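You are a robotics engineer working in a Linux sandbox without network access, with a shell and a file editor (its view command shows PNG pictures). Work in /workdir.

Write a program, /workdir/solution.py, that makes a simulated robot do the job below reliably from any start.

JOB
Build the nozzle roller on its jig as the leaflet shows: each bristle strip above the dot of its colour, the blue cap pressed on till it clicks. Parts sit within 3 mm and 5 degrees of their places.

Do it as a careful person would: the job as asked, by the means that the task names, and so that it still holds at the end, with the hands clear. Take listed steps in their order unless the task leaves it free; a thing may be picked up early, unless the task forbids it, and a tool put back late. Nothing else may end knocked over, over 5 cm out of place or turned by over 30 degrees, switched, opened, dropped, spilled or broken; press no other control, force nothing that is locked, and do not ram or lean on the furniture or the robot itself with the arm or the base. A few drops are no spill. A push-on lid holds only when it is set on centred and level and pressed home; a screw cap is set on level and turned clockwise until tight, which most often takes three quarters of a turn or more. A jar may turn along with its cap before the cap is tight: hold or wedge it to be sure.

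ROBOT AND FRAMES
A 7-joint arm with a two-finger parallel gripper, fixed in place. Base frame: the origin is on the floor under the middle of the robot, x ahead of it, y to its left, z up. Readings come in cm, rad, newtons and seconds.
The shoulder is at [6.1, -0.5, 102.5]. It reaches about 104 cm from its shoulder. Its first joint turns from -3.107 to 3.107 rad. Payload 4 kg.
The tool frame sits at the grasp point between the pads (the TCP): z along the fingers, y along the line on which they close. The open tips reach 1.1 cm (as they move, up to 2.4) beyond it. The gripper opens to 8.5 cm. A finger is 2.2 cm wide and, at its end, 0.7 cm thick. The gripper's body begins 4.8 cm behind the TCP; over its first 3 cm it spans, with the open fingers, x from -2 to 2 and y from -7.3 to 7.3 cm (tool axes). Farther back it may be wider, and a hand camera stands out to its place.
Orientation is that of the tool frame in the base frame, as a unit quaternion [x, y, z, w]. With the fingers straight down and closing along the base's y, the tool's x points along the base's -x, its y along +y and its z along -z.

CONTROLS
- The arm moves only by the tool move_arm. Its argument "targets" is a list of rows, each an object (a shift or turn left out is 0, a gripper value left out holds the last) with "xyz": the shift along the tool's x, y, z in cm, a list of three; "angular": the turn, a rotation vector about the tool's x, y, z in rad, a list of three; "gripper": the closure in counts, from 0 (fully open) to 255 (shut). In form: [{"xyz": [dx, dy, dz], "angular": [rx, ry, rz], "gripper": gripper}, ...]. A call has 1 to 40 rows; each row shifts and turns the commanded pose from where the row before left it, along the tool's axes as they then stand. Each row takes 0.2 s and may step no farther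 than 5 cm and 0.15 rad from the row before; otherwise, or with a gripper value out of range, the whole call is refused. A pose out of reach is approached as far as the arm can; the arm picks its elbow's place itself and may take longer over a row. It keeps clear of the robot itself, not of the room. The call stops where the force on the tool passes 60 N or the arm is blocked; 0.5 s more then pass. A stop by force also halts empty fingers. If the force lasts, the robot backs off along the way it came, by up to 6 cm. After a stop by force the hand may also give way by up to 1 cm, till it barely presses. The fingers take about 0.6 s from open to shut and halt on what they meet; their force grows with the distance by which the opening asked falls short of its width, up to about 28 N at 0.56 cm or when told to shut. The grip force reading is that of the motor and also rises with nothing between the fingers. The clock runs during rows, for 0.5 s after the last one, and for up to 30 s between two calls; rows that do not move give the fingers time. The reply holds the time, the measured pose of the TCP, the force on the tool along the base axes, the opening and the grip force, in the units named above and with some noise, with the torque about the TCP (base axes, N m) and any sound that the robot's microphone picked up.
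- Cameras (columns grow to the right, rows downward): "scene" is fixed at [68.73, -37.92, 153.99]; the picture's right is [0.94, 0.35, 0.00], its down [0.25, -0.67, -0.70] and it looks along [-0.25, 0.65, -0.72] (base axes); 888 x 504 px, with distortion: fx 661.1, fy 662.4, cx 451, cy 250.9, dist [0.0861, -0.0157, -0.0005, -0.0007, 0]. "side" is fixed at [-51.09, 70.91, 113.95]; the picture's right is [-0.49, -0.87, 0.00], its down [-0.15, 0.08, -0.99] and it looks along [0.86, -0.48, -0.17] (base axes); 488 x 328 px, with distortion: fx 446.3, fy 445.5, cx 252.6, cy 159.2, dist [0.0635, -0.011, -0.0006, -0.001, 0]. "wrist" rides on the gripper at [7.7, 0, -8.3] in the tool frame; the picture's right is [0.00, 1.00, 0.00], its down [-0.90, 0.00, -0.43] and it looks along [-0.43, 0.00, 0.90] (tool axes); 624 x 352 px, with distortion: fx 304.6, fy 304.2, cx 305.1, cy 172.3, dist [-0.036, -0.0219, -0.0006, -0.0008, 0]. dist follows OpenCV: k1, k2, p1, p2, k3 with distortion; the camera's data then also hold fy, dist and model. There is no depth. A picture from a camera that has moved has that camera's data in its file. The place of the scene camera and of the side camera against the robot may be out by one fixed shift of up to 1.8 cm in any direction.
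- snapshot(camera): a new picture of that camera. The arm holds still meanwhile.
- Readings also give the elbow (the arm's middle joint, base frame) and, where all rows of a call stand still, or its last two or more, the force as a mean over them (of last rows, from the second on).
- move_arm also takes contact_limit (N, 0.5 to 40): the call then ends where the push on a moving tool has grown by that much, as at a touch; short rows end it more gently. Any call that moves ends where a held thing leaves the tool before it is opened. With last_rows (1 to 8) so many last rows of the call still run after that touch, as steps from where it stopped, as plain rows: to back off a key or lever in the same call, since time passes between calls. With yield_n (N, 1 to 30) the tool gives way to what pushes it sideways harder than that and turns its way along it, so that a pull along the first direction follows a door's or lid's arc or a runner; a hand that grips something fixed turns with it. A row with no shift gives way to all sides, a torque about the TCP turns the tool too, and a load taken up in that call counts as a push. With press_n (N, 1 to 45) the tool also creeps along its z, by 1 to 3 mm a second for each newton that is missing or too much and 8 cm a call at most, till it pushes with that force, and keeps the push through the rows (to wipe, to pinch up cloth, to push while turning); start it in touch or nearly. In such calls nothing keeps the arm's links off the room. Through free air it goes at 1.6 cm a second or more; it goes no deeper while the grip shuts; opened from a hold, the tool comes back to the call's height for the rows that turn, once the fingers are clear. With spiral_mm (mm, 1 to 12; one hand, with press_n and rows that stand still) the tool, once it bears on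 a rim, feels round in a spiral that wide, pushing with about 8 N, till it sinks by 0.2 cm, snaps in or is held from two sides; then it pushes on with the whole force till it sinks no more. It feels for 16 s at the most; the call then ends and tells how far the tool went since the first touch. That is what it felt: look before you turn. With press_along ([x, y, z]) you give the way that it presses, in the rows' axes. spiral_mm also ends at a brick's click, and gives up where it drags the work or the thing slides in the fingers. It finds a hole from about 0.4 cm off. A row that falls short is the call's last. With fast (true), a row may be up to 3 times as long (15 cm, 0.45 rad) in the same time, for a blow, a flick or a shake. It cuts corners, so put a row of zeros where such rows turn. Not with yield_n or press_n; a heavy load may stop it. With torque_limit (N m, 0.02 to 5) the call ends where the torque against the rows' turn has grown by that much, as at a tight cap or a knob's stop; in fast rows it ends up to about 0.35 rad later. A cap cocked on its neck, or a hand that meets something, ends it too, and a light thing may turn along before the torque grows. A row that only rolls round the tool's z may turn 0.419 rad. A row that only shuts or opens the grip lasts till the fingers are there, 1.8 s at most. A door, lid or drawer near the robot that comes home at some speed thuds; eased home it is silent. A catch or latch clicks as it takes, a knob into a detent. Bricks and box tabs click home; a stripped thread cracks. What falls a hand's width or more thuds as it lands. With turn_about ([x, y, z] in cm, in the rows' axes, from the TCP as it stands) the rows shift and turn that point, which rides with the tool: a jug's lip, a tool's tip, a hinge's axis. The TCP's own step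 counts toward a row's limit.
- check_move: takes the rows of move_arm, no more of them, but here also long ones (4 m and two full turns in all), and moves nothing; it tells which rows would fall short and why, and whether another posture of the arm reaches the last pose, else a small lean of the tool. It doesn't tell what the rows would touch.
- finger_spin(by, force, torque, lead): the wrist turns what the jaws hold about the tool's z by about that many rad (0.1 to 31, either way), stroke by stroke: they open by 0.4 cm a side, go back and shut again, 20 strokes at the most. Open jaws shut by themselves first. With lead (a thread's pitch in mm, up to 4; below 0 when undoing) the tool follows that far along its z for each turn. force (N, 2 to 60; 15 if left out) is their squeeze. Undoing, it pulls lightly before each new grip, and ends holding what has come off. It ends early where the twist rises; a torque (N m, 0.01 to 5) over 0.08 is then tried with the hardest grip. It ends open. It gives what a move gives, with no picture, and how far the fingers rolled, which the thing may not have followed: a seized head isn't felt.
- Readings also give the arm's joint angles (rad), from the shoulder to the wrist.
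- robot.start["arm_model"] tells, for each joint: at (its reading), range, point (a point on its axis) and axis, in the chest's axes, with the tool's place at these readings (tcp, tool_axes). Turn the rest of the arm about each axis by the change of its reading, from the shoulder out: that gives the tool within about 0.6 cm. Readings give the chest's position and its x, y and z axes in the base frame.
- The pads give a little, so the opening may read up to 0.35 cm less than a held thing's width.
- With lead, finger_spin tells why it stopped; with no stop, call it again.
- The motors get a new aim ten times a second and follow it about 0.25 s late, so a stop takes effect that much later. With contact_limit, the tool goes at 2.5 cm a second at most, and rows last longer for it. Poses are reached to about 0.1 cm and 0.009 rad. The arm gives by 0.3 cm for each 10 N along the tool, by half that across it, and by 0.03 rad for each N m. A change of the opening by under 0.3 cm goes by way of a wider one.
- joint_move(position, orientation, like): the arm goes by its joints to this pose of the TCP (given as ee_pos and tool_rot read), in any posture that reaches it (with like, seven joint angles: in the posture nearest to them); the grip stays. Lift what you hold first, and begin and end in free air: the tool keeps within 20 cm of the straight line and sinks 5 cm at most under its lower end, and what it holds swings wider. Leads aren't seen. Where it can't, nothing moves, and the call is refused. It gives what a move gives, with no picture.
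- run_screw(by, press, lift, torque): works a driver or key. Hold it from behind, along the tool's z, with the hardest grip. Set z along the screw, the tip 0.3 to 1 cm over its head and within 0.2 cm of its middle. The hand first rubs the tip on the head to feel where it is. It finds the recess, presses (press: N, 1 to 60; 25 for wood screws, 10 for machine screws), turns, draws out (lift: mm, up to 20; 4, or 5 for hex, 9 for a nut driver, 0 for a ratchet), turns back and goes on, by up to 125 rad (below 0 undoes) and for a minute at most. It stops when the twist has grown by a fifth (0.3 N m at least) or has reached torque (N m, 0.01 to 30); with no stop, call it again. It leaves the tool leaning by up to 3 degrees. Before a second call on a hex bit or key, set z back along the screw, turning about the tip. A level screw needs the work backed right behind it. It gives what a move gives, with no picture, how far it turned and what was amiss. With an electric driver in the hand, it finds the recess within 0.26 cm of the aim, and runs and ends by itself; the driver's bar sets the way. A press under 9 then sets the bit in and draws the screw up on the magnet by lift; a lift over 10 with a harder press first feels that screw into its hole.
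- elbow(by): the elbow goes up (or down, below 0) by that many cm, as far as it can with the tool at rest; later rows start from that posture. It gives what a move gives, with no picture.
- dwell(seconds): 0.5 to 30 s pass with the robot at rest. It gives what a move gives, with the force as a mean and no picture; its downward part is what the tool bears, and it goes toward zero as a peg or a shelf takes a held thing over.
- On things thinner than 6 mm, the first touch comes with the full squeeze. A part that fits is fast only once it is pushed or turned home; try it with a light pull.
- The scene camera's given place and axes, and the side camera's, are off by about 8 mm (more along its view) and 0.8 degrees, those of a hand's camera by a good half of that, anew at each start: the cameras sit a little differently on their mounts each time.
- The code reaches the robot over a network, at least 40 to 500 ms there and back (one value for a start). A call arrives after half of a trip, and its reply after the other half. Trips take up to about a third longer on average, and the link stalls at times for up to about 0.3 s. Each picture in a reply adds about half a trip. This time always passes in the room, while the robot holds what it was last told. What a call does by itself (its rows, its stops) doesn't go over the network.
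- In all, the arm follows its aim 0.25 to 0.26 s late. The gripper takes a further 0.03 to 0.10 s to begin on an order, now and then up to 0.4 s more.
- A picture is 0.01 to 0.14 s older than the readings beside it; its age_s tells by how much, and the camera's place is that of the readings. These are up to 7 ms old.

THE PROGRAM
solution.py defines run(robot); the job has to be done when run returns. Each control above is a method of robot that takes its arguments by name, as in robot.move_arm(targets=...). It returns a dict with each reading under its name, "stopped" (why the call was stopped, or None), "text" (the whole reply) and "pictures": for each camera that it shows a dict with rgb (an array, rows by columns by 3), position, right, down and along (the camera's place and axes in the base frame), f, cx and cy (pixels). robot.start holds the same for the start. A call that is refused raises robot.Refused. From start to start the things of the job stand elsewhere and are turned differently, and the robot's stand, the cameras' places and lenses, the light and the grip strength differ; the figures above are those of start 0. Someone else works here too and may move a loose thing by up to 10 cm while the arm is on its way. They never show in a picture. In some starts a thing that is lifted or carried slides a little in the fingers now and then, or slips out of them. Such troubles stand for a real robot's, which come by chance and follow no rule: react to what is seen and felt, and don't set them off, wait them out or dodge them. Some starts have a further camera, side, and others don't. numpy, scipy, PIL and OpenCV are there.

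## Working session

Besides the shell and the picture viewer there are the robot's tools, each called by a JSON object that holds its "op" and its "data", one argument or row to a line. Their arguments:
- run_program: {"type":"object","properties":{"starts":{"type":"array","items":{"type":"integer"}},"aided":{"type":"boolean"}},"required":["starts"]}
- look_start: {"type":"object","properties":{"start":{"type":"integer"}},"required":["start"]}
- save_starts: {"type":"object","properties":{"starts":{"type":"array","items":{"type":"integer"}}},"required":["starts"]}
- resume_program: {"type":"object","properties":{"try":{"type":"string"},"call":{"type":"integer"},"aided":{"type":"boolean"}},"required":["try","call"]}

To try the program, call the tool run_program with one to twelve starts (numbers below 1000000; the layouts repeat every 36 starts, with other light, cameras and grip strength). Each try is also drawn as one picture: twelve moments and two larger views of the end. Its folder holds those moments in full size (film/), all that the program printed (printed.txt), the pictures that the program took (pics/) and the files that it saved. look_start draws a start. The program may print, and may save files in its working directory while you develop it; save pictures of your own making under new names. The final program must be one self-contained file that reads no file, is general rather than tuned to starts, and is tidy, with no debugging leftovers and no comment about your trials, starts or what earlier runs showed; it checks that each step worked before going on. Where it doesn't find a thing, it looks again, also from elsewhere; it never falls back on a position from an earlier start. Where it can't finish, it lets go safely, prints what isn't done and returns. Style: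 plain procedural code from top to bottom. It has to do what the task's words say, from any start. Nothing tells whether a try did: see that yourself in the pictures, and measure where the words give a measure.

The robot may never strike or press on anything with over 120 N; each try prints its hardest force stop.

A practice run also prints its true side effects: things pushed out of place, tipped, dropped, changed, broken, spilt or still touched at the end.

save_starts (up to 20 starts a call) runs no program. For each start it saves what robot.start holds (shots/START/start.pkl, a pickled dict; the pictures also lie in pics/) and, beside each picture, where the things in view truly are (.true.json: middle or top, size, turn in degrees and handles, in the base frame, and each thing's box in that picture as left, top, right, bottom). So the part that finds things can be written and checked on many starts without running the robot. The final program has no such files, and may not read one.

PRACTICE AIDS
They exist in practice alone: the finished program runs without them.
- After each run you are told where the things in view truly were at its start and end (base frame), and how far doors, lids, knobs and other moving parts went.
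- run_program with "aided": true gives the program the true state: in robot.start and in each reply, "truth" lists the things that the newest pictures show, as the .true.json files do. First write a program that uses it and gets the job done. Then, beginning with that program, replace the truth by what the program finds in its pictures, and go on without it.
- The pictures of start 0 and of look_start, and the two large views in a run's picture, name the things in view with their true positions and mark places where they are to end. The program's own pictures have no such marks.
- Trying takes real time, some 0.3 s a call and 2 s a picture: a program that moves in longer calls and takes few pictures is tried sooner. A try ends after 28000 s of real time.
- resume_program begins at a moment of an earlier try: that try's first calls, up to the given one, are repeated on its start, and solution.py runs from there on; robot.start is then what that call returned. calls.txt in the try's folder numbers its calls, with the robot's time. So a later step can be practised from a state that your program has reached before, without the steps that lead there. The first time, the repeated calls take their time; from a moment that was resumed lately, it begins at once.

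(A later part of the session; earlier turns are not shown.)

```bash
cd /workdir && cat src/35_fit* src/40_room* src/50_move*
```

```text
def overlays(cam, points, pose, changes):
    """The pixels of the points for each of these changes to their pose."""
    return project(cam, placed(np.einsum("cij,nj->cni", turn(changes[:, 3:]), points) + changes[:, None, :3], pose))


def fit_outline(cam, outline, start, spread):
    """Pulls the outline from the start pose onto the picture's edges; spread tells how free each way is.

    Returns the pose and the share of the outline that lies on edges.
    """
    points, tangents = outline
    change = np.zeros(6)
    for reach in (3.5, 2.0, 1.5):
        pose = moved(start, change)
        edges, normals, contrast = nearest_edges(cam, placed(points, pose), tangents @ pose[1].T, reach)
        good = contrast > 9

        def misfit(change):
            across = np.sum((project(cam, placed(points, moved(start, change))) - edges) * normals, 1)[good]
            return np.concatenate([0.5 * np.sign(across) * np.sqrt(np.log1p((across / 0.5) ** 2)), 0.6 * change / spread])

        fit = least_squares(misfit, change, x_scale=spread)
        change = fit.x
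    return moved(start, change), np.sum(np.abs(fit.fun[:-6]) < 0.55) / len(points)


# ---------------------------------------------------------------- room for the hand

def on_bench(points):
    """From the jig's frame (origin on the bench under the core, y toward the rack) to the base frame."""
    return np.asarray(points, float) @ job["axes"].T + job["origin"]


def in_jig(points):
    return (points - job["origin"]) @ job["axes"]


def block(middle, top, half=(0.0, 0.0), radius=0.0, slope=0.0, skew=0.0):
    """An obstacle in the jig's frame: a rectangle with a rounded margin, sheared along x with height and with y."""
    return {"middle": np.array([middle[0], middle[1], 0.0]), "half": np.array(half, float), "radius": radius,
            "top": top, "shear": np.array([[1, 0, 0], [skew, 1, 0], [slope, 0, 1]])}


def block_corners(thing):
    corners = lattice((-1, 1), (-1, 1), (0, 1)) * [*thing["half"], thing["top"]]
    return on_bench((corners[:, None] + circle(thing["radius"], 0, 12)[0]).reshape(-1, 3) @ thing["shear"] + thing["middle"])


def fingertip(opening):
    """How far the fingertips reach beyond the TCP."""
    return 2.42 - 5.715 * (1 - np.sqrt(1 - ((opening / 2 - 0.52) / 5.715) ** 2))


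def box_points(low, high, spacing=1.0):
    counts = np.maximum(np.ceil((np.array(high) - low) / spacing).astype(int) + 1, 2)
    points = lattice(*[np.linspace(a, b, n) for a, b, n in zip(low, high, counts)])
    return points[np.any(np.isclose(points, low) | np.isclose(points, high), 1)]


def finger_pieces(opening):
    """Point sets, in the tool frame, of the convex pieces of both fingers."""
    tip, inner = fingertip(opening), opening / 2
    pieces = [box_points([-1.1, inner, tip - 0.7], [1.1, inner + 0.75, tip]),
              box_points([-1.1, inner, tip - 3.8], [1.1, inner + 1.4, tip - 0.7]),
              box_points([-1.6, inner, tip - 5.5], [1.6, inner + 3.0, tip - 3.8]),
              box_points([-2.0, inner, tip - 7.0], [2.0, min(inner + 4.6, 7.4), tip - 5.5], 1.5)]
    return pieces + [piece * [1, -1, 1] for piece in pieces]


def hand_points(opening):
    span = 6.3 + 0.13 * opening
    body = [box_points([-2.0, -span, -9.5], [2.0, span, fingertip(opening) - 7.0], 1.6),
            box_points([-5.6, -2.0, -12.0], [-3.2, 2.0, -8.2], 1.5),
            box_points([3.6, -1.7, -12.5], [9.8, 1.7, -8.2], 1.5),
            box_points([3.0, -4.7, -16.6], [7.9, 4.7, -13.7], 1.7)]
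    wrist = [circle(3.9 if back < 21 else 5.0, -back, 16)[0] for back in (10, 12, 14, 17, 20, 24, 28, 32)]
    return np.vstack(finger_pieces(opening) + body + wrist)


def gap(pose, body, without=(), bench=True):
    """Least distance between the body's points (tool frame) at this pose and the known obstacles."""
    points = in_jig(placed(body, pose))
    least = points[:, 2].min() if bench else np.inf
    for name, thing in job["blocks"].items():
        if name not in without:
            flat = np.abs((points - thing["middle"]) @ np.linalg.inv(thing["shear"]))[:, :2] - thing["half"]
            beside = np.hypot(*np.maximum(flat, 0).T) + np.minimum(flat.max(1), 0) - thing["radius"]
            above = points[:, 2] - thing["top"]
            apart = np.hypot(np.maximum(beside, 0), np.maximum(above, 0)) + np.minimum(np.maximum(beside, above), 0)
            least = min(least, apart.min())
    return least


def measure_arm(start):
    model = start["arm_model"]
    joints = np.array(model["point"], float)
    job["shoulder"] = np.append(joints[0, :2], joints[1, 2]) + start["chest position"]
    job["links"] = [np.linalg.norm(a - b) for a, b in
                    ((joints[1], joints[3]), (joints[3], joints[5]), (joints[5], model["tcp"]))]
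    job["wrist bend"] = model["range"][5][1]


def arm_shape(pose):
    """The wrist's distance from the shoulder and the forearm's direction in the tool frame, with the elbow up."""
    upper, fore, hand = job["links"]
    stretch = pose[0] - hand * pose[1][:, 2] - job["shoulder"]
    length = np.linalg.norm(stretch)
    dip = np.arccos(np.clip((length ** 2 + fore ** 2 - upper ** 2) / (2 * length * fore), -1, 1))
    slope = np.arcsin(stretch[2] / length) - dip
    return length, (np.cos(slope) * toward(bearing_of(stretch)) + np.sin(slope) * UP) @ pose[1]


def spare_reach(pose):
    """How far the pose lies inside the arm's comfortable reach."""
    length, forearm = arm_shape(pose)
    bend = np.arccos(np.clip(forearm[2], -1, 1))
    return min(sum(job["links"][:2]) - 1.2 - length, length - 28, 30 * (job["wrist bend"] - 0.06 - bend))


def azimuth(position):
    return bearing_of(position - job["shoulder"])


def wrist_roll(pose):
    """The last joint's angle at this pose with the elbow straight up, if the tool does not lean sideways."""
    return wrap(bearing_of(pose[1][:, 1]) + np.pi / 2 - azimuth(pose[0]))


def strain(pose):
    """How awkward a pose is for the arm: near the end of its reach or of the wrist's roll, or with the wrist straight."""
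    forearm, roll = arm_shape(pose)[1], wrist_roll(pose)
    twist = wrap(bearing_of(forearm) - roll)
    excess = [1 - spare_reach(pose), 4 * (max(abs(roll), abs(roll + twist)) - 2.6), 5 * (0.45 - np.hypot(*forearm[:2])),
              2 * (abs(twist) - 1.2)]
    return np.maximum(excess, 0).sum()


# ---------------------------------------------------------------- moving

def send(rows, **options):
    """Runs the rows and tells whether they ran to their end."""
    for first in range(0, len(rows), 40):
        job["reply"] = job["robot"].move_arm(targets=rows[first:first + 40], **options)
        job["heard"] += " " + str(job["reply"].get("heard", ""))
        if job["reply"]["stopped"]:
            return False
    return True


def tool_pose():
    return np.array(job["reply"]["ee_pos"], float), Rotation.from_quat(job["reply"]["tool_rot"]).as_matrix()


def opening():
    return float(np.clip(job["reply"]["grip_width"], 0, 8.5))


def set_opening(width):
    job["taken"] = None
    send([{"gripper": int(np.clip(round(255 - 30 * width), 0, 255))}, {}])


def poses_between(start, goal, step, swing=0.0):
    """Poses after start up to goal; swing is the part of the turn that goes about the vertical."""
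    rest = turn_of(start[1].T @ turn(-swing * UP) @ goal[1])
    count = np.ceil(max(np.linalg.norm(goal[0] - start[0]) / step, (abs(swing) + np.linalg.norm(rest)) / 0.13, 1))
    return [(start[0] + share * (goal[0] - start[0]), turn(share * swing * UP) @ start[1] @ turn(share * rest))
            for share in np.arange(1, count + 1) / count]


def rows_along(poses):
    rows = []
    for before, after in zip([tool_pose()] + poses, poses):
        for a, b in itertools.pairwise([before] + poses_between(before, after, 4.5)):
            rows.append({"xyz": (a[1].T @ (b[0] - a[0])).tolist(), "angular": turn_of(a[1].T @ b[1]).tolist()})
    return rows


def shift(by, step=3.0, rest=0, **options):
    """Moves straight by this vector of the base frame without turning."""
    count = int(np.ceil(max(np.linalg.norm(by) / step, 1)))
    return send([{"xyz": (tool_pose()[1].T @ by / count).tolist()}] * count + [{}] * rest, **options)


def within_reach(pose):
    position = pose[0]
    for _ in range(40):
        if spare_reach((position, pose[1])) > -0.4 or arm_shape((position, pose[1]))[0] < 32:
            break
        position = position - 0.5 * toward(azimuth(position))
    return position, pose[1]


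def route(goal, body):
    """The lowest clear way to the goal: up, across and down, never turning the last joint through its stop."""
    start = tool_pose()
    roll = job["reply"]["joint angles"][6]
    roll += wrap(wrist_roll(start) - roll)
    swing = wrist_roll(goal) - roll + wrap(azimuth(goal[0]) - azimuth(start[0]))
    margins = min(gap(start, body) - 0.2, 1.8), 1.8, min(gap(goal, body) - 0.2, 1.8)
    best = -np.inf, None
    for height in (0, 8, 14, 19, 23, 26, 29, 32, 35, 39, 44):
        level = job["origin"][2] + height
        above = [(pose[0] + max(level - pose[0][2], 0) * UP, pose[1]) for pose in (start, goal)]
        legs = [poses_between(start, above[0], 2.0) if level > start[0][2] else [],
                poses_between(above[0], above[1], 2.5, swing),
                poses_between(above[1], goal, 2.0) if level > goal[0][2] else []]
        legs = [[within_reach(pose) for pose in leg] for leg in legs]
        near = np.linalg.norm(goal[0] - start[0]) < 8 and abs(swing) < 0.3
        wanted = [min(margins)] * 3 if near else margins
        spare = min(gap(pose, body) - margin for leg, margin in zip(legs, wanted) for pose in leg)
        if spare > best[0]:
            best = spare, sum(legs, [])
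        if spare >= 0:
            break
    need(best[0] > -1.4, "there is no clear way for the hand")
    return best[1]


def travel(goal, carried=np.zeros((0, 3))):
    """Goes to the pose by a clear way and comes to rest; tells whether it got there."""
    body = np.vstack([hand_points(opening()), carried])
    for _ in range(4):
        ran = send(rows_along(route(goal, body)) + [{}] * 3)
        if len(carried) and opening() < 0.2:
            return False
        position, axes = tool_pose()
        if ran and np.linalg.norm(position - goal[0]) < 0.4 and np.linalg.norm(turn_of(axes.T @ goal[1])) < 0.02:
            return True
    return False


def where(point):
    """The place of this point of the tool frame."""
    return placed(point, tool_pose())


def lower(point, height, step, limit):
    """Lowers this point of the tool frame to the height; tells whether it got there without a touch."""
    drop = where(point)[2] - height
    return drop <= 0 or shift(-drop * UP, step, contact_limit=limit)


def home_in(point, target, steps, limit):
    """Steps this point down onto the target, averaging out the arm's jitter; tells whether nothing was touched."""
    for done in range(steps):
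        shares = np.array([1 / (done + 1), 1 / (done + 1), 1 / (steps - done)])
        if not shift((target - where(point)) * shares, 0.3, rest=1, contact_limit=limit):
            return False
    return True


def slide_down(point, height, step):
    """Slides a guided part down to this height, easing whatever pushes it sideways."""
    for limit in (6, 9, 12):
        lower(point, height - 0.4, step, limit)
        note("slid", where(point)[2] - height, job["reply"]["ft_force"], opening())
        if where(point)[2] < height + 0.3 or opening() < 0.2:
            return
        shift(0.03 * np.array(job["reply"]["ft_force"]) * [1, 1, 0] + 0.1 * UP, rest=1)


def rise_to(height):
    """Goes straight up until the TCP is this high over the bench."""
    for _ in range(3):
        short = job["origin"][2] + height - where(ORIGIN)[2]
        if short > 0.3:
            shift(short * UP, 1.5, rest=2)


def heading_now():
    return bearing_of(tool_pose()[1][:, 1]) - np.pi / 2


def hover(place, heading, width):
    """Brings the fingertips, this far apart, close over the place; tells whether they got there without a touch."""
    tip = fingertip(width) * UP
    rise_to(in_jig(place)[2] + tip[2] + 2)
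    set_opening(width)
    need(travel((place + tip + 2 * UP, hand_down(heading))), "the hand did not get to the jig")
    return lower(tip, place[2] + 0.6, 0.3, 5) and home_in(tip, place + 0.4 * UP, 1, 4)


def feel_top(place, heading, width=0.0):
    """Lowers the fingertips onto the place; returns how far above it they touch (-1 for no touch)."""
    tip = fingertip(width) * UP
    if hover(place, heading, width) and lower(tip, place[2] - 0.6, 0.1, 3):
        return -1.0
    note("felt", where(tip) - place, job["reply"]["ft_force"])
    return where(tip)[2] - place[2]


def raw_picture():
    cam = camera_of(job["robot"].snapshot(camera="wrist")["pictures"]["wrist"])
    if "balance" not in job:
        job["balance"] = colour_balance(cam["rgb"])
    position, axes = tool_pose()
    fingers = sum(outline_mask(cam, piece @ axes.T + position) for piece in finger_pieces(opening()))
    return dict(cam, rgb=cam["rgb"] * job["balance"], pose=(position, axes),
                free=cv2.dilate(fingers, np.ones((15, 15), np.uint8)) == 0)


def picture():
    return remounted(raw_picture(), job["mount"])


def view_pose(target, distance, axes):
    """The pose with these tool axes at which the camera looks at the target from this far."""
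    along = np.array([-np.sin(CAMERA_TIP), 0, np.cos(CAMERA_TIP)])
    return target - axes @ (CAMERA_PLACE + distance * along), axes


def go_look(target, distance, heading, pitch):
    """Takes the camera to the possible view of the target that is nearest to the one asked for."""
    body = hand_points(opening())
    changes = lattice(np.radians(np.arange(-180, 180, 15)), np.radians(np.arange(-30, 21, 5)), (0, 4, 8, 14))
    tries = 0
    for aside, steeper, farther in sorted(changes, key=lambda c: abs(c[0]) + 2.5 * abs(c[1]) + 0.06 * c[2]):
        pose = view_pose(target, distance + farther, hand_down(heading + aside, np.pi / 2 - CAMERA_TIP - pitch - steeper))
        if spare_reach(pose) > 0.5 and abs(wrist_roll(pose)) < 2.8 and gap(pose, body) > 2.5:
            tries += 1
            if travel(pose) or tries == 3:
                return
    need(False, "there is no view that the arm can take")
```

```bash
cd /workdir && cat src/60_survey*
```

```text
# ---------------------------------------------------------------- finding the jig and its surroundings

def core_guesses(cam):
    """(score, place) of the purple patches that look like the core standing on its dark plate."""
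    labels, patches = blobs(cv2.blur(colour_map(cam, "purple"), (3, 3)), 25)
    light = cam["rgb"].mean(2)
    guesses = []
    for _, middle, _ in sorted(patches, key=lambda patch: -patch[2])[:12]:
        place = point_at_height(cam, middle, BENCH_HEIGHT + (CORE_FOOT + CORE_TOP) / 2) * [1, 1, 0] + BENCH_HEIGHT * UP
        if np.linalg.norm(place - job["shoulder"]) < 105:
            body = outline_mask(cam, place + np.vstack([circle(CORE_RADIUS, z, 12)[0] for z in (CORE_FOOT, CORE_TOP)]))
            purple = np.isin(labels, np.setdiff1d(labels[body > 0], [0]))
            match = np.sum(purple & (body > 0)) / max(np.sum(purple | (body > 0)), 1)
            plate = sample(light, project(cam, place + circle(4.2, PLATE_TOP, 24)[0]))
            guesses.append((match * np.mean(plate < 0.55 * np.percentile(light, 75)), place))
    return [guess for guess in guesses if guess[0] > 0.2]


def take_ready_pose(direction):
    """Brings the hand high over the floor in this direction, with the elbow up and the joints mid-range."""
    side = np.sign(job["reply"]["joint angles"][6]) or 1.0
    pose = job["shoulder"] + 34 * toward(direction) + 11 * UP, hand_down(direction + np.pi + 2.2 * side, 0.15)
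    try:
        job["reply"] = job["robot"].joint_move(
            position=pose[0].tolist(), orientation=Rotation.from_matrix(pose[1]).as_quat().tolist(),
            like=[float(direction), 0.1, 0.0, 1.5, 0.0, 1.4, float(2.2 * side)])
        send([{}] * 2)
    except job["robot"].Refused:
        travel(pose)


def dot_patches(cam, colour, height):
    """(pixel, place) of the patches of this colour that have a dot's size and a dark surround."""
    light = cam["rgb"].mean(2)
    found = []
    for _, middle, area in blobs(colour_map(cam, colour), 20)[1]:
        place = point_at_height(cam, middle, height)
        whole = cv2.contourArea(project(cam, place + circle(DOT_RADIUS, 0, 24)[0]).astype(np.float32))
        surround = np.median(sample(light, project(cam, place + circle(1.25, 0, 16)[0])))
        if 0.5 * whole < area < 2.1 * whole and surround < 0.6 * np.percentile(light, 75):
            found.append((middle, place))
    return found


def jig_from_dots(cam, near):
    """Middle of the jig's plate and the direction of its yellow dots, or None."""
    dots = {colour: [place for _, place in dot_patches(cam, colour, BENCH_HEIGHT + PLATE_TOP)
                     if np.linalg.norm(place - near) < 16] for colour in ("yellow", "green")}
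    for colour, other, quarter in (("yellow", "green", 0), ("green", "yellow", np.pi / 2)):
        for a, b in itertools.combinations(dots[colour], 2):
            middle, across = (a + b) / 2, np.cross(UP, b - a) / 2
            third = any(np.linalg.norm(place - middle - side * across) < 0.8 for place in dots[other] for side in (-1, 1))
            if third and abs(np.linalg.norm(b - a) - 2 * DOT_CIRCLE) < 0.9:
                return middle - PLATE_TOP * UP, bearing_of(b - a) + quarter
    return None


def spot_jig(cams):
    """Looks from above at each likely core in these pictures until the jig's dots show."""
    guesses = sorted((guess for cam in cams for guess in core_guesses(cam)), key=lambda guess: -guess[0])
    for _, place in guesses[:4]:
        job.update(origin=place, axes=np.eye(3), blocks={"all": block((0, 0), LEAFLET_TOP - 1, radius=60)})
        take_ready_pose(azimuth(place))
        for aside in (0.6, -0.6):
            go_look(place, 47, azimuth(place) - aside * np.sign(job["reply"]["joint angles"][6]), np.radians(72))
            cam = raw_picture()
            found = jig_from_dots(cam, place)
            if found:
                job.update(origin=found[0], axes=turn((found[1] - np.pi / 2) * UP))
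                return cam
    return None


def find_jig():
    job.update(origin=BENCH_HEIGHT * UP, axes=np.eye(3), blocks={})
    fixed = [name for name in job["robot"].start["pictures"] if name != "wrist"]

    def balanced(shot):
        cam = camera_of(shot)
        return dict(cam, rgb=cam["rgb"] * colour_balance(cam["rgb"]))

    cam = spot_jig([balanced(shot) for shot in job["robot"].start["pictures"].values()])
    for direction in (0.0, 0.9, -0.9, 1.8, -1.8):
        if cam is None:
            take_ready_pose(direction)
            cam = spot_jig([balanced(job["robot"].snapshot(camera=name)["pictures"][name]) for name in fixed + ["wrist"]])
    need(cam is not None, "the jig was not found")
    return cam


def jig_outline():
    """Edge points and tangents of the dots and of the core's top, in the jig's frame."""
    dot = circle(DOT_RADIUS, PLATE_TOP, 16)
    arc = np.radians(np.linspace(16, 74, 8))
    quarter = [(dot[0] + [DOT_CIRCLE, 0, 0], dot[1]),
               (CORE_RADIUS * toward(arc) + CORE_TOP * UP, toward(arc + np.pi / 2)),
               segment((SLOT_FLOOR, -0.3, CORE_TOP), (SLOT_FLOOR, 0.3, CORE_TOP), 4)]
    for side in (-1, 1):
        quarter.append(segment((1.06, side * SLOT_HALF, CORE_TOP), (1.16, side * SLOT_HALF, CORE_TOP), 2))
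        quarter.append(segment((1.45, side * NECK_HALF, CORE_TOP), (1.6, side * NECK_HALF, CORE_TOP), 2))
    points, tangents = joined(quarter)
    return joined([(points @ turn(k * np.pi / 2 * UP).T, tangents @ turn(k * np.pi / 2 * UP).T) for k in range(4)])


def fit_jig(cams, height, doubt):
    """Fits the jig's pose and the camera's mount to the pictures and to a bench height; tells whether they agree."""
    values = np.concatenate([job["mount"], job["origin"], [bearing_of(job["axes"][:, 0])]])

    def in_base(points, values):
        return points @ turn(values[9] * UP).T + values[6:9]

    def mount_misfit(values):
        return 0.2 * np.append(values[:6] / [0.4, 0.4, 0.4, 0.008, 0.008, 0.008], np.full(20, (values[8] - height) / doubt))

    matches = []
    for cam in cams:
        for k, colour in enumerate(("green", "yellow") * 2):
            dot = DOT_CIRCLE * toward(k * np.pi / 2) + PLATE_TOP * UP
            matches += [(cam, dot, pixel) for pixel, place in dot_patches(cam, colour, values[8] + PLATE_TOP)
                        if np.linalg.norm(place - in_base(dot, values)) < 2.8]
    if len(matches) < 8:
        return False
    values = least_squares(lambda v: np.concatenate(
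        [project(remounted(cam, v), in_base(dot, v)) - pixel for cam, dot, pixel in matches] + [2 * mount_misfit(v)]),
        values, loss="soft_l1", f_scale=0.5).x

    points, tangents = jig_outline()
    low, rim = points[:, 2] < CORE_FOOT, np.isclose(np.hypot(*points[:, :2].T), CORE_RADIUS)
    core = np.vstack([circle(CORE_RADIUS + 0.3, z, 20)[0] for z in (PLATE_TOP, CORE_TOP)])
    shaft = np.vstack([circle(SHAFT_RADIUS + 0.15, z, 12)[0] for z in (CORE_TOP, SHAFT_TOP)])
    for reach in (3.5, 2.0, 1.5):
        seen = []
        for raw in cams:
            cam, world = remounted(raw, values), in_base(points, values)
            edges, normals, contrast = nearest_edges(cam, world, tangents @ turn(values[9] * UP).T, reach)
            pixels = project(cam, world)
            hidden = np.where(low, sample(outline_mask(cam, in_base(core, values)), pixels),
                              sample(outline_mask(cam, in_base(shaft, values)), pixels))
            facing = np.sum((world - values[6:9])[:, :2] * (cam["position"] - world)[:, :2], 1) > 0
            good = (contrast > 15) & (hidden < 0.1) & ~(rim & facing) & (sample(cam["free"], pixels) > 0.9)
            seen.append((raw, points[good], edges[good], normals[good]))
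        fit = least_squares(lambda v: np.concatenate(
            [np.sum((project(remounted(raw, v), in_base(model, v)) - edges) * normals, 1)
             for raw, model, edges, normals in seen] + [mount_misfit(v)]), values, loss="cauchy", f_scale=0.3)
        values = fit.x
    note("jig", len(fit.fun), np.median(np.abs(fit.fun)), values)
    if len(fit.fun) < 250 or np.median(np.abs(fit.fun)) > 0.45:
        return False
    job.update(mount=values[:6], origin=values[6:9], axes=turn(values[9] * UP))
    return True


def calibrate(first):
    """Walks the camera round the core and returns its pictures once jig and mount are fitted."""
    job["blocks"] = {"core": block((0, 0), SHAFT_TOP, radius=2.5), "near": block((0, 0), RACK_STRIP_TOP + 2, radius=40)}
    top = job["origin"] + CORE_TOP * UP
    direction = azimuth(top)
    cams = [first]
    rolls = -np.sign(job["reply"]["joint angles"][6]) * np.array([-2.5, -1.7, -0.8, 0.0, 0.8, 1.7, 2.5])
    for distance in (19, 22):
        for roll in rolls:
            lean = 0.3 if abs(roll) > 2 else 0.18
            pose = view_pose(top, distance, turn(-lean * toward(direction + np.pi / 2)) @ hand_down(direction + np.pi + roll))
            if spare_reach(pose) > 0 and travel(pose):
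                cams.append(raw_picture())
        if fit_jig(cams, BENCH_HEIGHT, 10):
            higher = feel_top(job["origin"] + SHAFT_TOP * UP, heading_now())
            rise_to(SHAFT_TOP + 8)
            if higher > -1 and fit_jig(cams, job["origin"][2] + higher, 0.03):
                return [remounted(cam, job["mount"]) for cam in cams]
        rolls = rolls[::-1]
    need(False, "the jig could not be measured")


def overview(camera_at):
    """A picture of the bench from high over this place in the jig's frame."""
    place = on_bench([*camera_at, 0])
    side = np.sign(job["reply"]["joint angles"][6])
    set_opening(8.5)
    go_look(place + 8 * toward(azimuth(place)), 44, azimuth(place) - 0.5 * side, np.radians(78))
    return picture()


def colour_votes(cams, colour, points, hiding):
    """For each point: in how many pictures it has this colour, and in how many these obstacles leave it in view."""
    total, views = 0, 0
    for cam in cams:
        pixels = project(cam, points)
        visible = sample(unhidden(cam, hiding), pixels) > 0.9
        total, views = total + visible * sample(colour_map(cam, colour), pixels), views + visible
    return total, views


def standing_strips(cams, colour):
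    """Places (jig frame) of the upright strips of this colour away from the core, the clearest first."""
    steps = np.arange(-30, 30, 0.25)
    cells = lattice(steps, steps, [0])
    heights = np.linspace(RACK_TOP + 1.5, RACK_STRIP_TOP - 0.5, 5)
    total, views = np.sum(colour_votes(cams, colour, on_bench(cells + heights[:, None, None] * UP), ["core"]), 1)
    score = ndimage.gaussian_filter((total / np.maximum(views, 10)).reshape(len(steps), -1), 0.7).ravel()
    score[np.linalg.norm(cells, axis=1) < 7] = 0
    found = []
    while score.max() > 0.55:
        close = np.linalg.norm(cells - cells[np.argmax(score)], axis=1) < 2.6
        weights = close * np.maximum(score - 0.8 * score.max(), 0)
        found.append(weights @ cells / weights.sum())
        note("strip", colour, score.max(), found[-1])
        score[close] = 0
    return found


def leaflet_blur(cams, mark, skew):
    """How much the pictures disagree about the print on a leaflet that passes through the mark at this skew."""
    sheet = lattice([0], np.arange(-9, 30, 0.25), np.arange(-3.5, 8, 0.25)) @ block(mark, 0, slope=LEAFLET_SLOPE, skew=skew)["shear"]
    prints, weights = [], []
    for cam in cams:
        pixels, light = project(cam, on_bench(mark + sheet)), np.log(cam["rgb"].mean(2) + 5)
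        prints.append(sample(light - cv2.GaussianBlur(light, (0, 0), 6), pixels))
        weights.append(sample(unhidden(cam, ["core", "shaft"]), pixels))
    prints = np.clip(prints, -0.3, 0.3) * weights
    return -np.sum(prints.sum(0) ** 2 - np.sum(prints ** 2, 0))


def find_leaflet(cams):
    """Finds the leaflet by its top view: a blue middle in a red ring on a dark square."""
    slant = unit(np.array([LEAFLET_SLOPE, 0, 1]))
    plane = np.array([slant, [0, 1, 0], [0, 0, 0]]) @ job["axes"].T
    corners = lattice((-2.3, -1.8, 1.8, 2.3), (-2.3, -1.8, 1.8, 2.3), [0]) @ plane
    margin = lattice((-2, 0, 2), (-5, 5), [0]) @ plane
    found = []
    for cam in cams:
        light, red = cam["rgb"].mean(2), cam["rgb"][..., 0] - cam["rgb"][..., 1]
        for _, middle, area in blobs(colour_map(cam, "blue"), 12)[1]:
            place = point_at_height(cam, middle, job["origin"][2] + LEAFLET_MARK[2])
            whole = cv2.contourArea(project(cam, place + circle(0.85, 0, 24)[0] @ plane).astype(np.float32))
            dark, white = (np.median(sample(light, project(cam, place + points))) for points in (corners, margin))
            ring = np.median(sample(red, project(cam, place + circle(1.05, 0, 16)[0] @ plane)))
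            if 0.4 * whole < area < 1.6 * whole and 0 < dark < 0.45 * white and ring > 5:
                found.append(in_jig(place))
    if found:
        mark = np.median(found, 0)
        skew = min(np.arange(-0.15, 0.151, 0.01), key=lambda skew: leaflet_blur(cams, mark, skew))
        x, y = mark[0] - skew * LEAFLET_MARK[1], mark[1] - LEAFLET_MARK[1]
        x -= LEAFLET_MARK[0]
        note("leaflet at", x, y, np.degrees(-skew))
        job["blocks"]["leaflet"] = block((x + 6, y), LEAFLET_TOP, (6, LEAFLET_HALF), 0, LEAFLET_SLOPE, skew)
        job["blocks"]["wall"] = block((x + LEAFLET_FOOT + 31, y), 150, (30, 100))
    return bool(found)


def find_tray(cams):
    steps = np.arange(-45, 45, 0.5)
    cells = lattice(steps, steps, [2.4])
    red = np.max([sample(colour_map(cam, "red"), project(cam, on_bench(cells))) for cam in cams], 0)
    labels, patches = blobs(red.reshape(len(steps), -1), 400)
    for label, _, _ in patches:
        inside = cells[ndimage.binary_opening(labels == label, np.ones((11, 11))).ravel(), :2]
        if len(inside):
            low, high = inside.min(0), inside.max(0)
            job["blocks"]["tray"] = block((low + high) / 2, 2.5, (high - low) / 2 + 0.2)
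            note("tray", low, high)


def over_bench(cams, cells):
    """Which of these cells (jig frame) lie inside the bench's front edge and its near end."""
    across, along = np.arange(-40, 11, 0.5), np.arange(-40, 30, 0.5)
    plan = lattice(across, along, [0])
    beside = np.abs(np.abs(plan).max(1) - PLATE_HALF - 3) < 2
    shades = np.log1p([sample(cam["rgb"] * cam["free"][..., None], project(cam, on_bench(plan))) for cam in cams])
    known = shades[beside & (shades.min(2) > 0)]
    if len(known) < 50:
        return np.ones(cells.shape[:-1], bool)
    off = shades - np.median(known, 0)
    plain = np.any((np.abs(off.mean(2) - 0.15) < 0.45) & (np.ptp(off, axis=2) < 0.09), 0)
    labels = ndimage.label(ndimage.binary_opening(plain.reshape(len(across), -1), np.ones((3, 3))))[0].ravel()
    corner = plan[beside | np.isin(labels, np.setdiff1d(labels[beside], [0])), :2].min(0)
    note("bench", corner)
    return np.all(cells[..., :2] > corner + 0.5, -1)


def survey(cams):
    """Finds the strips, the rack, the leaflet, the tray and the round parts."""
    job["blocks"].update(core=block((0, 0), CORE_TOP, radius=CORE_RADIUS), plate=block((0, 0), PLATE_TOP, [PLATE_HALF] * 2),
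                         shaft=block((0, 0), SHAFT_TOP, radius=SHAFT_RADIUS))
    job["dots"] = {"green": bearing_of(job["axes"][:, 0]), "yellow": bearing_of(job["axes"][:, 1])}
    for camera_at in (None, (-14, 12), (-14, -12), (0, 0), (-20, 0)):
        if camera_at is not None:
            cams.append(overview(camera_at))
        strips = {colour: standing_strips(cams, colour)[:2] for colour in ("yellow", "green")}
        places = strips["yellow"] + strips["green"]
        if len(places) == 4:
            quarters = turn(np.round(bearing_of(np.mean(places, 0)) / (np.pi / 2) - 1) * np.pi / 2 * UP)
            job["axes"] = job["axes"] @ quarters
            strips = {colour: [place @ quarters for place in found] for colour, found in strips.items()}
            if find_leaflet(cams):
                break
    places = strips["yellow"] + strips["green"]
    need(len(places) == 4, "the four bristle strips were not found")
    need("leaflet" in job["blocks"], "the leaflet was not found")
    job["strips"] = [(colour, place) for colour in ("yellow", "green") for place in sorted(strips[colour], key=lambda p: p[0])]
    job["blocks"]["rack"] = block(np.mean(places, 0), RACK_TOP, np.ptp(places, axis=0)[:2] / 2 + 2.7)
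    for index, (_, place) in enumerate(job["strips"]):
        job["blocks"][f"strip {index}"] = block(place, RACK_STRIP_TOP, (FOOT_HALF, STRIP_DEPTH / 2), 0.1)
    job["blocks"]["beyond"] = block((0, NEXT_STATION + 30), LEAFLET_TOP, (60, 30))
    del job["blocks"]["near"]
    find_tray([overview((-8, 15))])
```

```bash
cd /workdir && cat src/70_strips* src/85_fallen*
```

```text
# ---------------------------------------------------------------- the bristle strips
# A strip's frame lies in the middle of the lower edge of its foot's back, x toward the bristles, z up.

def strip_body():
    return box_points([0, -FOOT_HALF, 0], [STRIP_DEPTH, FOOT_HALF, STRIP_LENGTH])


def strip_outline(lowest):
    """The edges that show from above and behind, down to this height on the strip."""
    top = STRIP_LENGTH
    pieces = [segment((0, -0.2, top), (0, 0.2, top), 6)]
    if lowest == 0:
        pieces.append(segment((0, -0.2, 0), (0, 0.2, 0), 6))
    for side in (-1, 1):
        pieces += [segment((FOOT_THICK, side * 0.29, top), (FOOT_THICK, side * 0.33, top), 3),
                   segment((0, side * FOOT_HALF, lowest + 0.9), (0, side * FOOT_HALF, top - 0.2), 14),
                   segment((0.05, side * FOOT_HALF, top), (0.12, side * FOOT_HALF, top), 2),
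                   segment((0.4, side * WEB_HALF, top), (0.95, side * WEB_HALF, top), 4)]
    return joined(pieces)


def strip_grip(lean):
    """The tool's pose in the strip's frame: near the top, the pads on the bristles alone, so that they pass the core."""
    return np.array([STRIP_DEPTH + max(-2.4 * np.sin(lean), 0), 0, STRIP_LENGTH - 0.6]), hand_down(0.0, lean)


def match_strip(cam, colour, lowest, expected, changes, spread):
    """Finds the strip by its colour among the changes to the expected pose, then by its edges; None if it is not there."""
    top = STRIP_LENGTH
    on, off = [], []
    for side in (-1, 1):
        on += [segment((0, side * 0.25, lowest + 0.5), (0, side * 0.25, top - 0.5), 8),
               segment((-0.3, side * 0.32, top), (0.2, side * 0.32, top), 8)]
        off += [segment((0, side * 0.6, lowest + 0.5), (0, side * 0.6, top - 0.5), 8),
                segment((0.26, side * 0.36, top), (0.76, side * 0.36, top), 8)]
    if lowest == 0:
        on.append(segment((0, 0, 0.1), (0, 0, 3), 12))
        off.append(segment((0, 0, -3), (0, 0, -0.1), 12))
    strength = colour_map(cam, colour, 0.12) * np.tanh(np.ptp(cam["rgb"], axis=2) / 40)
    pinch = chained(expected, (STRIP_PINCH, np.eye(3)))
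    on, off = (sample(strength, overlays(cam, joined(pieces)[0] - STRIP_PINCH, pinch, changes)).mean(1) for pieces in (on, off))
    best = np.argmax(on - off - 0.04 * np.abs(changes[:, 2]))
    points, tangents = strip_outline(lowest)
    tinted = dict(cam, rgb=cam["rgb"] - 0.65 * cam["rgb"].mean(2, keepdims=True))
    found, share = fit_outline(tinted, (points - STRIP_PINCH, tangents), moved(pinch, changes[best]), np.array(spread))
    note("strip fit", lowest, on[best], off[best], share, chained(inverse(pinch), found)[0], turn_of(expected[1].T @ found[1]))
    return chained(found, (-STRIP_PINCH, np.eye(3))) if share > 0.4 and on[best] > 2 * off[best] + 0.15 else None


def strip_in_rack(colour, expected):
    changes = lattice(np.arange(-1.2, 1.21, 0.06), np.arange(-0.9, 0.91, 0.06), [0], [0], [0], [0])
    found = match_strip(picture(), colour, RACK_TOP, expected, changes, [0.2, 0.2, 0.02, 0.01, 0.003, 0.01])
    return found and (placed(STRIP_PINCH, found) - expected[1] @ STRIP_PINCH, expected[1])


def strip_in_hand(colour, held):
    """The strip's pose in the tool frame as the camera sees it, or None."""
    cam = picture()
    changes = lattice(np.arange(-0.18, 0.19, 0.06), np.arange(-0.12, 0.13, 0.06), np.arange(-2.4, 1.21, 0.6),
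                      [0], np.arange(-0.36, 0.361, 0.008), [0])
    found = match_strip(cam, colour, 0, chained(cam["pose"], held), changes, [0.06, 0.15, 0.12, 0.015, 0.03, 0.004])
    return found and chained(inverse(cam["pose"]), found)


def take_strip(index, slot):
    """Draws the strip out of the rack; returns its pose in the tool frame, or None."""
    colour, place = job["strips"][index]
    strip = on_bench(place + [0, 1.0, RACK_STRIP_TOP - STRIP_LENGTH]), job["axes"] @ turn(-np.pi / 2 * UP)
    stops = strip, raised(strip, 6), raised(slot, 1), raised(slot, -STRIP_LENGTH)
    grip = strip_grip(max(np.radians(np.arange(-12, 16, 3)), key=lambda lean: -2 * abs(lean) + min(
        1.0, *[spare_reach(chained(stop, strip_grip(lean))) for stop in stops])))
    note("take", index, colour, turn_of(grip[1] @ hand_down(0.0).T), [round(spare_reach(chained(stop, grip)), 1) for stop in stops])
    set_opening(2.4)
    need(travel(raised(chained(strip, grip), 3.6)), "the hand did not get to the rack")
    strip = strip_in_rack(colour, strip)
    if strip is None:
        return None
    goal = chained(strip, grip)[0]
    shift(goal + 3.4 * UP - where(ORIGIN))
    if home_in(ORIGIN, goal, 2, 4):
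        send([{"gripper": 255}, {}, {}])
    note("gripped", opening(), job["reply"]["ft_force"], where(ORIGIN) - goal)
    if not 0.25 < opening() < 0.65:
        set_opening(2.4)
        shift(4 * UP, 1.0)
        return None
    held = chained(inverse(tool_pose()), strip)[0] * [1, 0, 1], inverse(grip)[1]
    job["blocks"].pop(f"strip {index}", None)
    job["taken"] = tool_pose(), placed(strip_body(), held)
    shift((RACK_TOP + 1.5) * UP, 1.0)
    return held


def start_strip(colour, held, slot, locate):
    """Brings the strip's lower end into the slot; returns its pose in the tool frame, or None if it is gone."""
    aims = (0, 0), (0, 0), (0.08, 0), (-0.08, 0), (0, 0.08), (0, -0.08), (0.16, 0), (-0.16, 0), (0.25, 0), (-0.25, 0)
    for attempt, aim in enumerate(aims):
        beside = moved(slot, np.array([1.3 + 0.5 * (attempt % 3), 0, 1.0, 0, 0, 0]))
        for _ in range(3):
            travel(chained(beside, inverse(held)), placed(strip_body(), held))
            held = locate(colour, held) if opening() > 0.2 else None
            if held is None:
                return None
            if np.linalg.norm(turn_of(chained(tool_pose(), held)[1].T @ slot[1])) < 0.013:
                break
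        target = slot[0] + aim @ toward(heading_now() + np.array([0, np.pi / 2]))
        shift(target + UP - where(held[0]), 0.7, rest=1)
        if home_in(held[0], target + 0.2 * UP, 3, 3):
            lower(held[0], target[2] - 1.3, 0.15, 3)
        if 0.3 < target[2] - where(held[0])[2] < 1.0:
            lower(held[0], target[2] - 1.3, 0.15, 4)
        depth = target[2] - where(held[0])[2]
        note("depth", depth, slot[1].T @ (where(held[0]) - target), slot[1].T @ job["reply"]["ft_force"])
        if depth > 1.0:
            return held
        held = held[0] + tool_pose()[1].T @ (depth * UP), held[1]
        shift((1.0 + max(depth, 0)) * UP, 0.5)
    need(False, f"a {colour} strip does not go into its slot")


def seat_strip(colour, held, slot, locate):
    """Lets the held strip down its slot as far as the hand has room; tells whether it is then felt to be seated."""
    held = start_strip(colour, held, slot, locate)
    left = 0.0
    if held:
        hand, seated = hand_points(opening() + 1.2), chained(raised(slot, CORE_FOOT - CORE_TOP), inverse(held))
        while locate is not strip_in_hand and left < 9 and gap(raised(seated, left), hand) < 0.8:
            left += 0.25
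        slide_down(held[0], job["origin"][2] + CORE_FOOT + left, 0.4)
    set_opening(opening() + 1.6)
    top, heading = placed(np.array([STRIP_DEPTH - 0.1, 0, CORE_FOOT + STRIP_LENGTH - CORE_TOP]), slot), bearing_of(slot[1][:, 0])
    if left and hover(top + (left + 0.5) * UP, heading, 0.0):
        lower(fingertip(0) * UP, top[2] + 0.5, 0.5, 10)
    proud = feel_top(top, heading)
    need(proud < 0.25, f"a {colour} strip is stuck above its seat")
    return proud > -0.25


# ---------------------------------------------------------------- finding a strip that has fallen

def rolled(strip, angle):
    """The strip turned about its length."""
    return chained(strip, (STRIP_MIDDLE - turn(angle * UP) @ STRIP_MIDDLE, turn(angle * UP)))


def strip_mass(cams, colour):
    """A strip's pose along the longest body of this colour that the pictures agree on, or None."""
    steps = np.arange(-32, 36, 0.4)
    cells = lattice(steps, steps, np.arange(0.4, 12, 0.5))
    tall = [name for name in job["blocks"] if name.startswith(("core", "shaft", "strip", "leaflet"))]
    total, views = colour_votes(cams, colour, on_bench(cells), tall)
    solid = (total > np.maximum(0.7 * views, 1.4)) & over_bench(cams, cells + [2, 2, 0])
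    labels, count = ndimage.label(ndimage.binary_dilation(solid.reshape(len(steps), len(steps), -1)))
    bodies = [on_bench(cells[solid & (labels.ravel() == label + 1)]) for label in range(count)]
    body = max(bodies, key=lambda body: len(body) * min(np.linalg.norm(np.ptp(body, axis=0)), 10) ** 2, default=[])
    if len(body) < 20:
        return None
    along = np.linalg.svd(body - body.mean(0), full_matrices=False)[2][0]
    level = unit(np.cross(UP, along) + 1e-6)
    axes = np.column_stack([level, np.cross(along, level), along])
    note("mass", len(body), in_jig(body.mean(0)), along @ job["axes"], np.ptp(body @ axes, axis=0))
    return body.mean(0) - axes @ STRIP_MIDDLE, axes


def strip_cover(cam, pose, pixels, blur):
    """How much of each pixel the strip covers at this pose; the thin tips of its bristles hardly show."""
    outside = []
    for depth, half in ((FOOT_THICK, FOOT_HALF), (STRIP_DEPTH - 0.13, WEB_HALF)):
        corners = project(cam, placed(lattice((0, depth), (-half, half), (0, STRIP_LENGTH)), pose))
        hull = corners[cv2.convexHull(corners.astype(np.float32), returnPoints=False)[:, 0]]
        normals = unit(np.roll(hull, -1, 0) - hull)[:, ::-1] * [1, -1]
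        outside.append(np.max(pixels @ normals.T - np.sum(hull * normals, 1), 1))
    return 0.5 - 0.5 * np.tanh(np.min(outside, 0) / blur)


def fit_silhouette(cams, colour, start, pivot, spread):
    """Pulls the strip onto the pixels of its colour, moving it in the pivot's frame; returns its pose and the match."""
    maps = [cv2.morphologyEx(colour_map(cam, colour, 0.12), cv2.MORPH_CLOSE, np.ones((3, 3))) for cam in cams]
    change, spread = np.zeros(6), np.array(spread)

    def pose(change):
        return chained(moved(pivot, change), chained(inverse(pivot), start))

    for margin, blur, stride in ((2.5, 5.0, 13), (1.0, 2.0, 5), (0.5, 0.8, 2)):
        around = STRIP_MIDDLE + lattice(*[(-1, 1)] * 3) * (STRIP_MIDDLE + [0, FOOT_HALF, 0] + margin)
        pixels = [np.argwhere(outline_mask(cam, placed(around, pose(change))) * cam["free"])[::stride, ::-1] for cam in cams]
        if not all(map(len, pixels)):
            return start, 0.0
        seen = np.concatenate([sample(cv2.GaussianBlur(weights, (0, 0), 0.85 * blur - 0.4), spots)
                               for weights, spots in zip(maps, pixels)])

        def cover(change):
            return np.concatenate([strip_cover(cam, pose(change), spots, blur) for cam, spots in zip(cams, pixels)])

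        change = least_squares(lambda change: np.append(cover(change) - seen, change / spread), change,
                               x_scale=spread, ftol=1e-4, max_nfev=20).x
    return pose(change), np.minimum(cover(change), seen).sum() / (np.maximum(cover(change), seen).sum() + 20)


def ribbing(cams, strip):
    """How much more ribbed the strip looks where its bristles should be than where its foot should be."""
    lines = lattice((0.3, 0.5, 1.6, 1.9), [0], np.arange(0.5, STRIP_LENGTH - 0.5, 0.15))
    total = 0
    for cam in cams:
        pixels = project(cam, placed(lines, strip)).reshape(2, 2, -1, 2)
        steps = np.abs(np.diff(sample(np.log(cam["rgb"].max(2) + 10), pixels)))
        clear = sample(cam["free"], pixels).min((0, 1))[1:] > 0.9
        total += np.mean(np.minimum(steps, 0.15) * clear, (1, 2)) @ [-1, 1]
    return total / len(cams)


def unblocked(cam, strip):
    """The picture without the pixels of other strips and of what stands between the camera and this one."""
    spine = placed(STRIP_MIDDLE + np.linspace(-0.5, 0.5, 12)[:, None] * STRIP_LENGTH * UP, strip)
    rays = np.linspace(spine, cam["position"], 40)[1:].reshape(-1, 3)
    names = [name for name in job["blocks"] if name.startswith("strip")]
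    for name, margin in (("core", 0.8), ("shaft", 0.8), ("leaflet", 0.8), ("rack", 0.0)):
        if gap((ORIGIN, np.eye(3)), rays, set(job["blocks"]) - {name}, bench=False) < margin:
            names.append(name)
    return dict(cam, free=cv2.erode(unhidden(cam, names), np.ones((5, 5))) > 0)


def find_fallen(colour, cams):
    """The pose of the loose strip of this colour, from these overviews and close views all round it; or None."""
    for camera_at in ((5, -8), (4, 16), (-20, 0), (-16, -24), (-16, 24), (8, -22)):
        strip = strip_mass(cams, colour) if len(cams) > 3 else None
        if strip:
            break
        cams = cams + [overview(camera_at)]
    if strip is None:
        return None
    middle, close = placed(STRIP_MIDDLE, strip), []
    side = np.sign(job["reply"]["joint angles"][6])
    for roll, pitch in ((2.3, 52), (0.8, 52), (0.0, 85), (-0.8, 52), (-2.3, 52)):
        go_look(middle, 24, azimuth(middle) + np.pi + side * roll, np.radians(pitch))
        close.append(picture())
    strip = strip_mass(cams + close, colour) or strip
    for rolls in ((0,), (0, 1, 2, 3)):
        views = [view for view in (unblocked(cam, strip) for cam in close) if view["free"].mean() > 0.3]
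        pivot = placed(STRIP_MIDDLE, strip), strip[1]
        fits = [fit_silhouette(views, colour, rolled(strip, roll * np.pi / 2), pivot, [2, 2, 2, 0.5, 0.5, 0.5]) for roll in rolls]
        strip, match = max(fits, key=lambda fit: fit[1] + 2 * ribbing(views, fit[0]))
    note("fallen", match, ribbing(views, strip), in_jig(placed(STRIP_MIDDLE, strip)), strip[1][:, 2] @ job["axes"], strip[1][2, 0])
    return raised(strip, -0.1) if match > 0.45 else None


def strip_aslant(colour, held):
    """The pose in the tool frame of a strip that was picked up again, as the camera sees it, or None."""
    cam = picture()
    pinch = chained(cam["pose"], (1.5 * UP, np.eye(3)))
    strip, match = fit_silhouette([cam], colour, chained(cam["pose"], held), pinch, [0.003, 0.01, 0.003, 0.002, 0.2, 0.0005])
    note("aslant", match, chained(inverse(cam["pose"]), strip)[0] - held[0], turn_of(cam["pose"][1].T @ strip[1] @ held[1].T))
    return chained(inverse(cam["pose"]), strip) if match > 0.3 else None


# ---------------------------------------------------------------- picking up a strip that has fallen

def fallen_grips(strip):
    """(strip, grip, width, slant, distance from the top) of the grips from above, with either end as the strip's top.

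    The slant lies between the fingers and the strip's length; under a right angle, the camera is over the strip.
    """
    ends = strip, chained(strip, (STRIP_LENGTH * UP, turn([np.pi, 0, 0])))
    sides = ((0, 2 * WEB_HALF, 0.55), (np.pi / 2, STRIP_DEPTH, 0.22), (np.pi, 2 * FOOT_HALF, 0.0), (-np.pi / 2, STRIP_DEPTH, 0.22))
    slants = np.radians([0, 15, 30, 40, 50, 60, 75, 89, 105])
    for end, (side, width, beyond), slant, inset in itertools.product(ends, sides, slants, np.arange(1.4, 11, 1.5)):
        axes = hand_down(side + np.pi, slant)
        if (end[1] @ axes)[2, 2] < -0.55 and inset * np.cos(slant) < 4:
            corner = STRIP_MIDDLE - beyond * toward(side) + (STRIP_LENGTH / 2 - inset) * UP
            tool = corner + 1.1 * np.sign(np.cos(slant)) * axes[:, 0] - fingertip(width) * axes[:, 2]
            yield end, (tool, axes), width, slant, inset


def crowding(pose, body):
    """The cost of coming down to this pose: the arm's strain, and how near the hand gets to other things."""
    room = min(gap(raised(pose, height), body, bench=False) for height in (0.3, 2, 5))
    if room < 0.15 or in_jig(placed(body, pose))[:, 2].min() < -0.25:
        return np.inf
    return strain(pose) + 3 * max(0.8 - room, 0)


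def plan_fallen(strip, slot, chance=0.0, straight=False):
    """Cost and choice of the best grip: one that takes the strip straight to its slot or, at a price, any other."""
    best = np.inf, None
    for end, grip, width, slant, inset in fallen_grips(strip):
        options = [] if straight else [(3.5 + 0.15 * abs(inset - STRIP_LENGTH / 2) + abs(np.cos(slant)), False)]
        if slant < 0.9 and inset < 3:
            high, low = (chained(raised(slot, height), grip) for height in (1, -3.5))
            if gap(low, hand_points(width + 1.2)) > 0.4 and gap(high, hand_points(width)) > 2:
                options.append((strain(high) + strain(low) + 0.5 * (inset - 1.4), True))
        for spare in (1.3, 0.6):
            cost, direct = min(options, default=(np.inf, False))
            cost += 1.3 - spare + job["dice"].uniform(0, chance)
            if cost + strain(chained(end, grip)) < best[0]:
                cost += crowding(chained(end, grip), hand_points(width + spare))
                best = min(best, (cost, (end, grip, width, spare, direct)), key=lambda plan: plan[0])
    return best


def lay_flat(held, slot, cams):
    """Lays the held strip on its side on a clear part of the bench, turned so that it can be taken to its slot."""
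    places = lattice(np.arange(-22, 3, 3), np.arange(-18, 22, 3), [0.35])
    places = places[over_bench(cams, places - [5, 5, 0])]
    flats = [rolled((on_bench(place) - axes @ STRIP_MIDDLE, axes), side) for place in places for side in (0, np.pi)
             for axes in turn(np.radians(np.arange(0, 360, 30))[:, None] * UP) @ turn([np.pi / 2, 0, 0])]
    hand, body = hand_points(opening() + 1.4), strip_body()
    options = []
    for flat, roll in itertools.product(flats, (0.0, 0.95, -0.95)):
        goal = chained(raised(rolled(flat, roll), abs(roll) + 0.1), inverse(held))
        if abs(goal[1][2, 1]) < 0.3 + abs(roll) / 2.5 and goal[1][2, 2] < -0.4:
            cost = strain(goal) + abs(roll) + max(4 - gap(flat, body, bench=False), 0) + 0.02 * np.linalg.norm(goal[0] - where(ORIGIN))
            options.append((cost, flat, goal))
    best = np.inf, job["taken"][0]
    for cost, flat, goal in sorted(options, key=lambda option: option[0])[:150]:
        if cost < best[0] - 0.3:
            cost += crowding(raised(goal, 0.3), hand)
        if cost < best[0] - 0.3:
            best = min(best, (cost + min(plan_fallen(flat, slot, straight=True)[0], 9), goal), key=lambda option: option[0])
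    note("lay", best[0], in_jig(best[1][0]), best[1][1][:, 2] @ job["axes"])
    if travel(raised(best[1], 3), placed(body, held)):
        lower(ORIGIN, best[1][0][2] - 0.2, 0.3, 3)
    set_opening(opening() + 1.6)
    shift(5 * UP, 1.0)


def take_fallen(colour, slot, chance):
    """Picks the strip up from wherever it fell; returns its pose in the tool frame, or None if it is not ready for the slot."""
    cams = find_discs(list(DISCS), [])
    strip = find_fallen(colour, cams)
    need(strip, f"a dropped {colour} strip was not found")
    askew = wrap(4 * bearing_of(strip[1][2])) / 4 * (abs(strip[1][2, 2]) < 0.8)
    cost, plan = plan_fallen(rolled(strip, askew), slot, chance)
    need(cost < 12, f"a dropped {colour} strip lies out of the fingers' reach")
    strip, grip, width, spare, direct = plan
    goal = chained(strip, grip)
    note("rescue", cost, askew, width, spare, direct, grip[0], goal[1][:, 2] @ job["axes"])
    job["blocks"]["fallen"] = block(in_jig(goal[0]), in_jig(placed(strip_body(), strip))[:, 2].max(), radius=1)
    set_opening(width + spare)
    arrived = travel(raised(goal, 4))
    del job["blocks"]["fallen"]
    if arrived and not home_in(ORIGIN, goal[0], 3, 3):
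        shift(0.15 * UP, rest=1)
    if where(ORIGIN)[2] < goal[0][2] + 0.45:
        send([{"gripper": 255}, {}, {}])
    note("gripped fallen", opening(), job["reply"]["ft_force"], where(ORIGIN) - goal[0], job["reply"]["joint angles"])
    if opening() < 0.25 or job["reply"]["grasp_force"] < 8:
        set_opening(width + spare)
        shift(5 * UP, 1.0)
        return None
    offset = tool_pose()[1].T @ (goal[0] - where(ORIGIN)) * [1, 0, 1]
    held = inverse(grip)[0] + offset, inverse(grip)[1]
    job["taken"] = tool_pose(), placed(strip_body(), held)
    square = abs(opening() - width) < 0.25 and abs(askew) < 0.5
    shift(4 * UP, 0.7)
    if direct and square:
        return held
    if opening() > 0.2:
        lay_flat(held, slot, cams)
    return None
```

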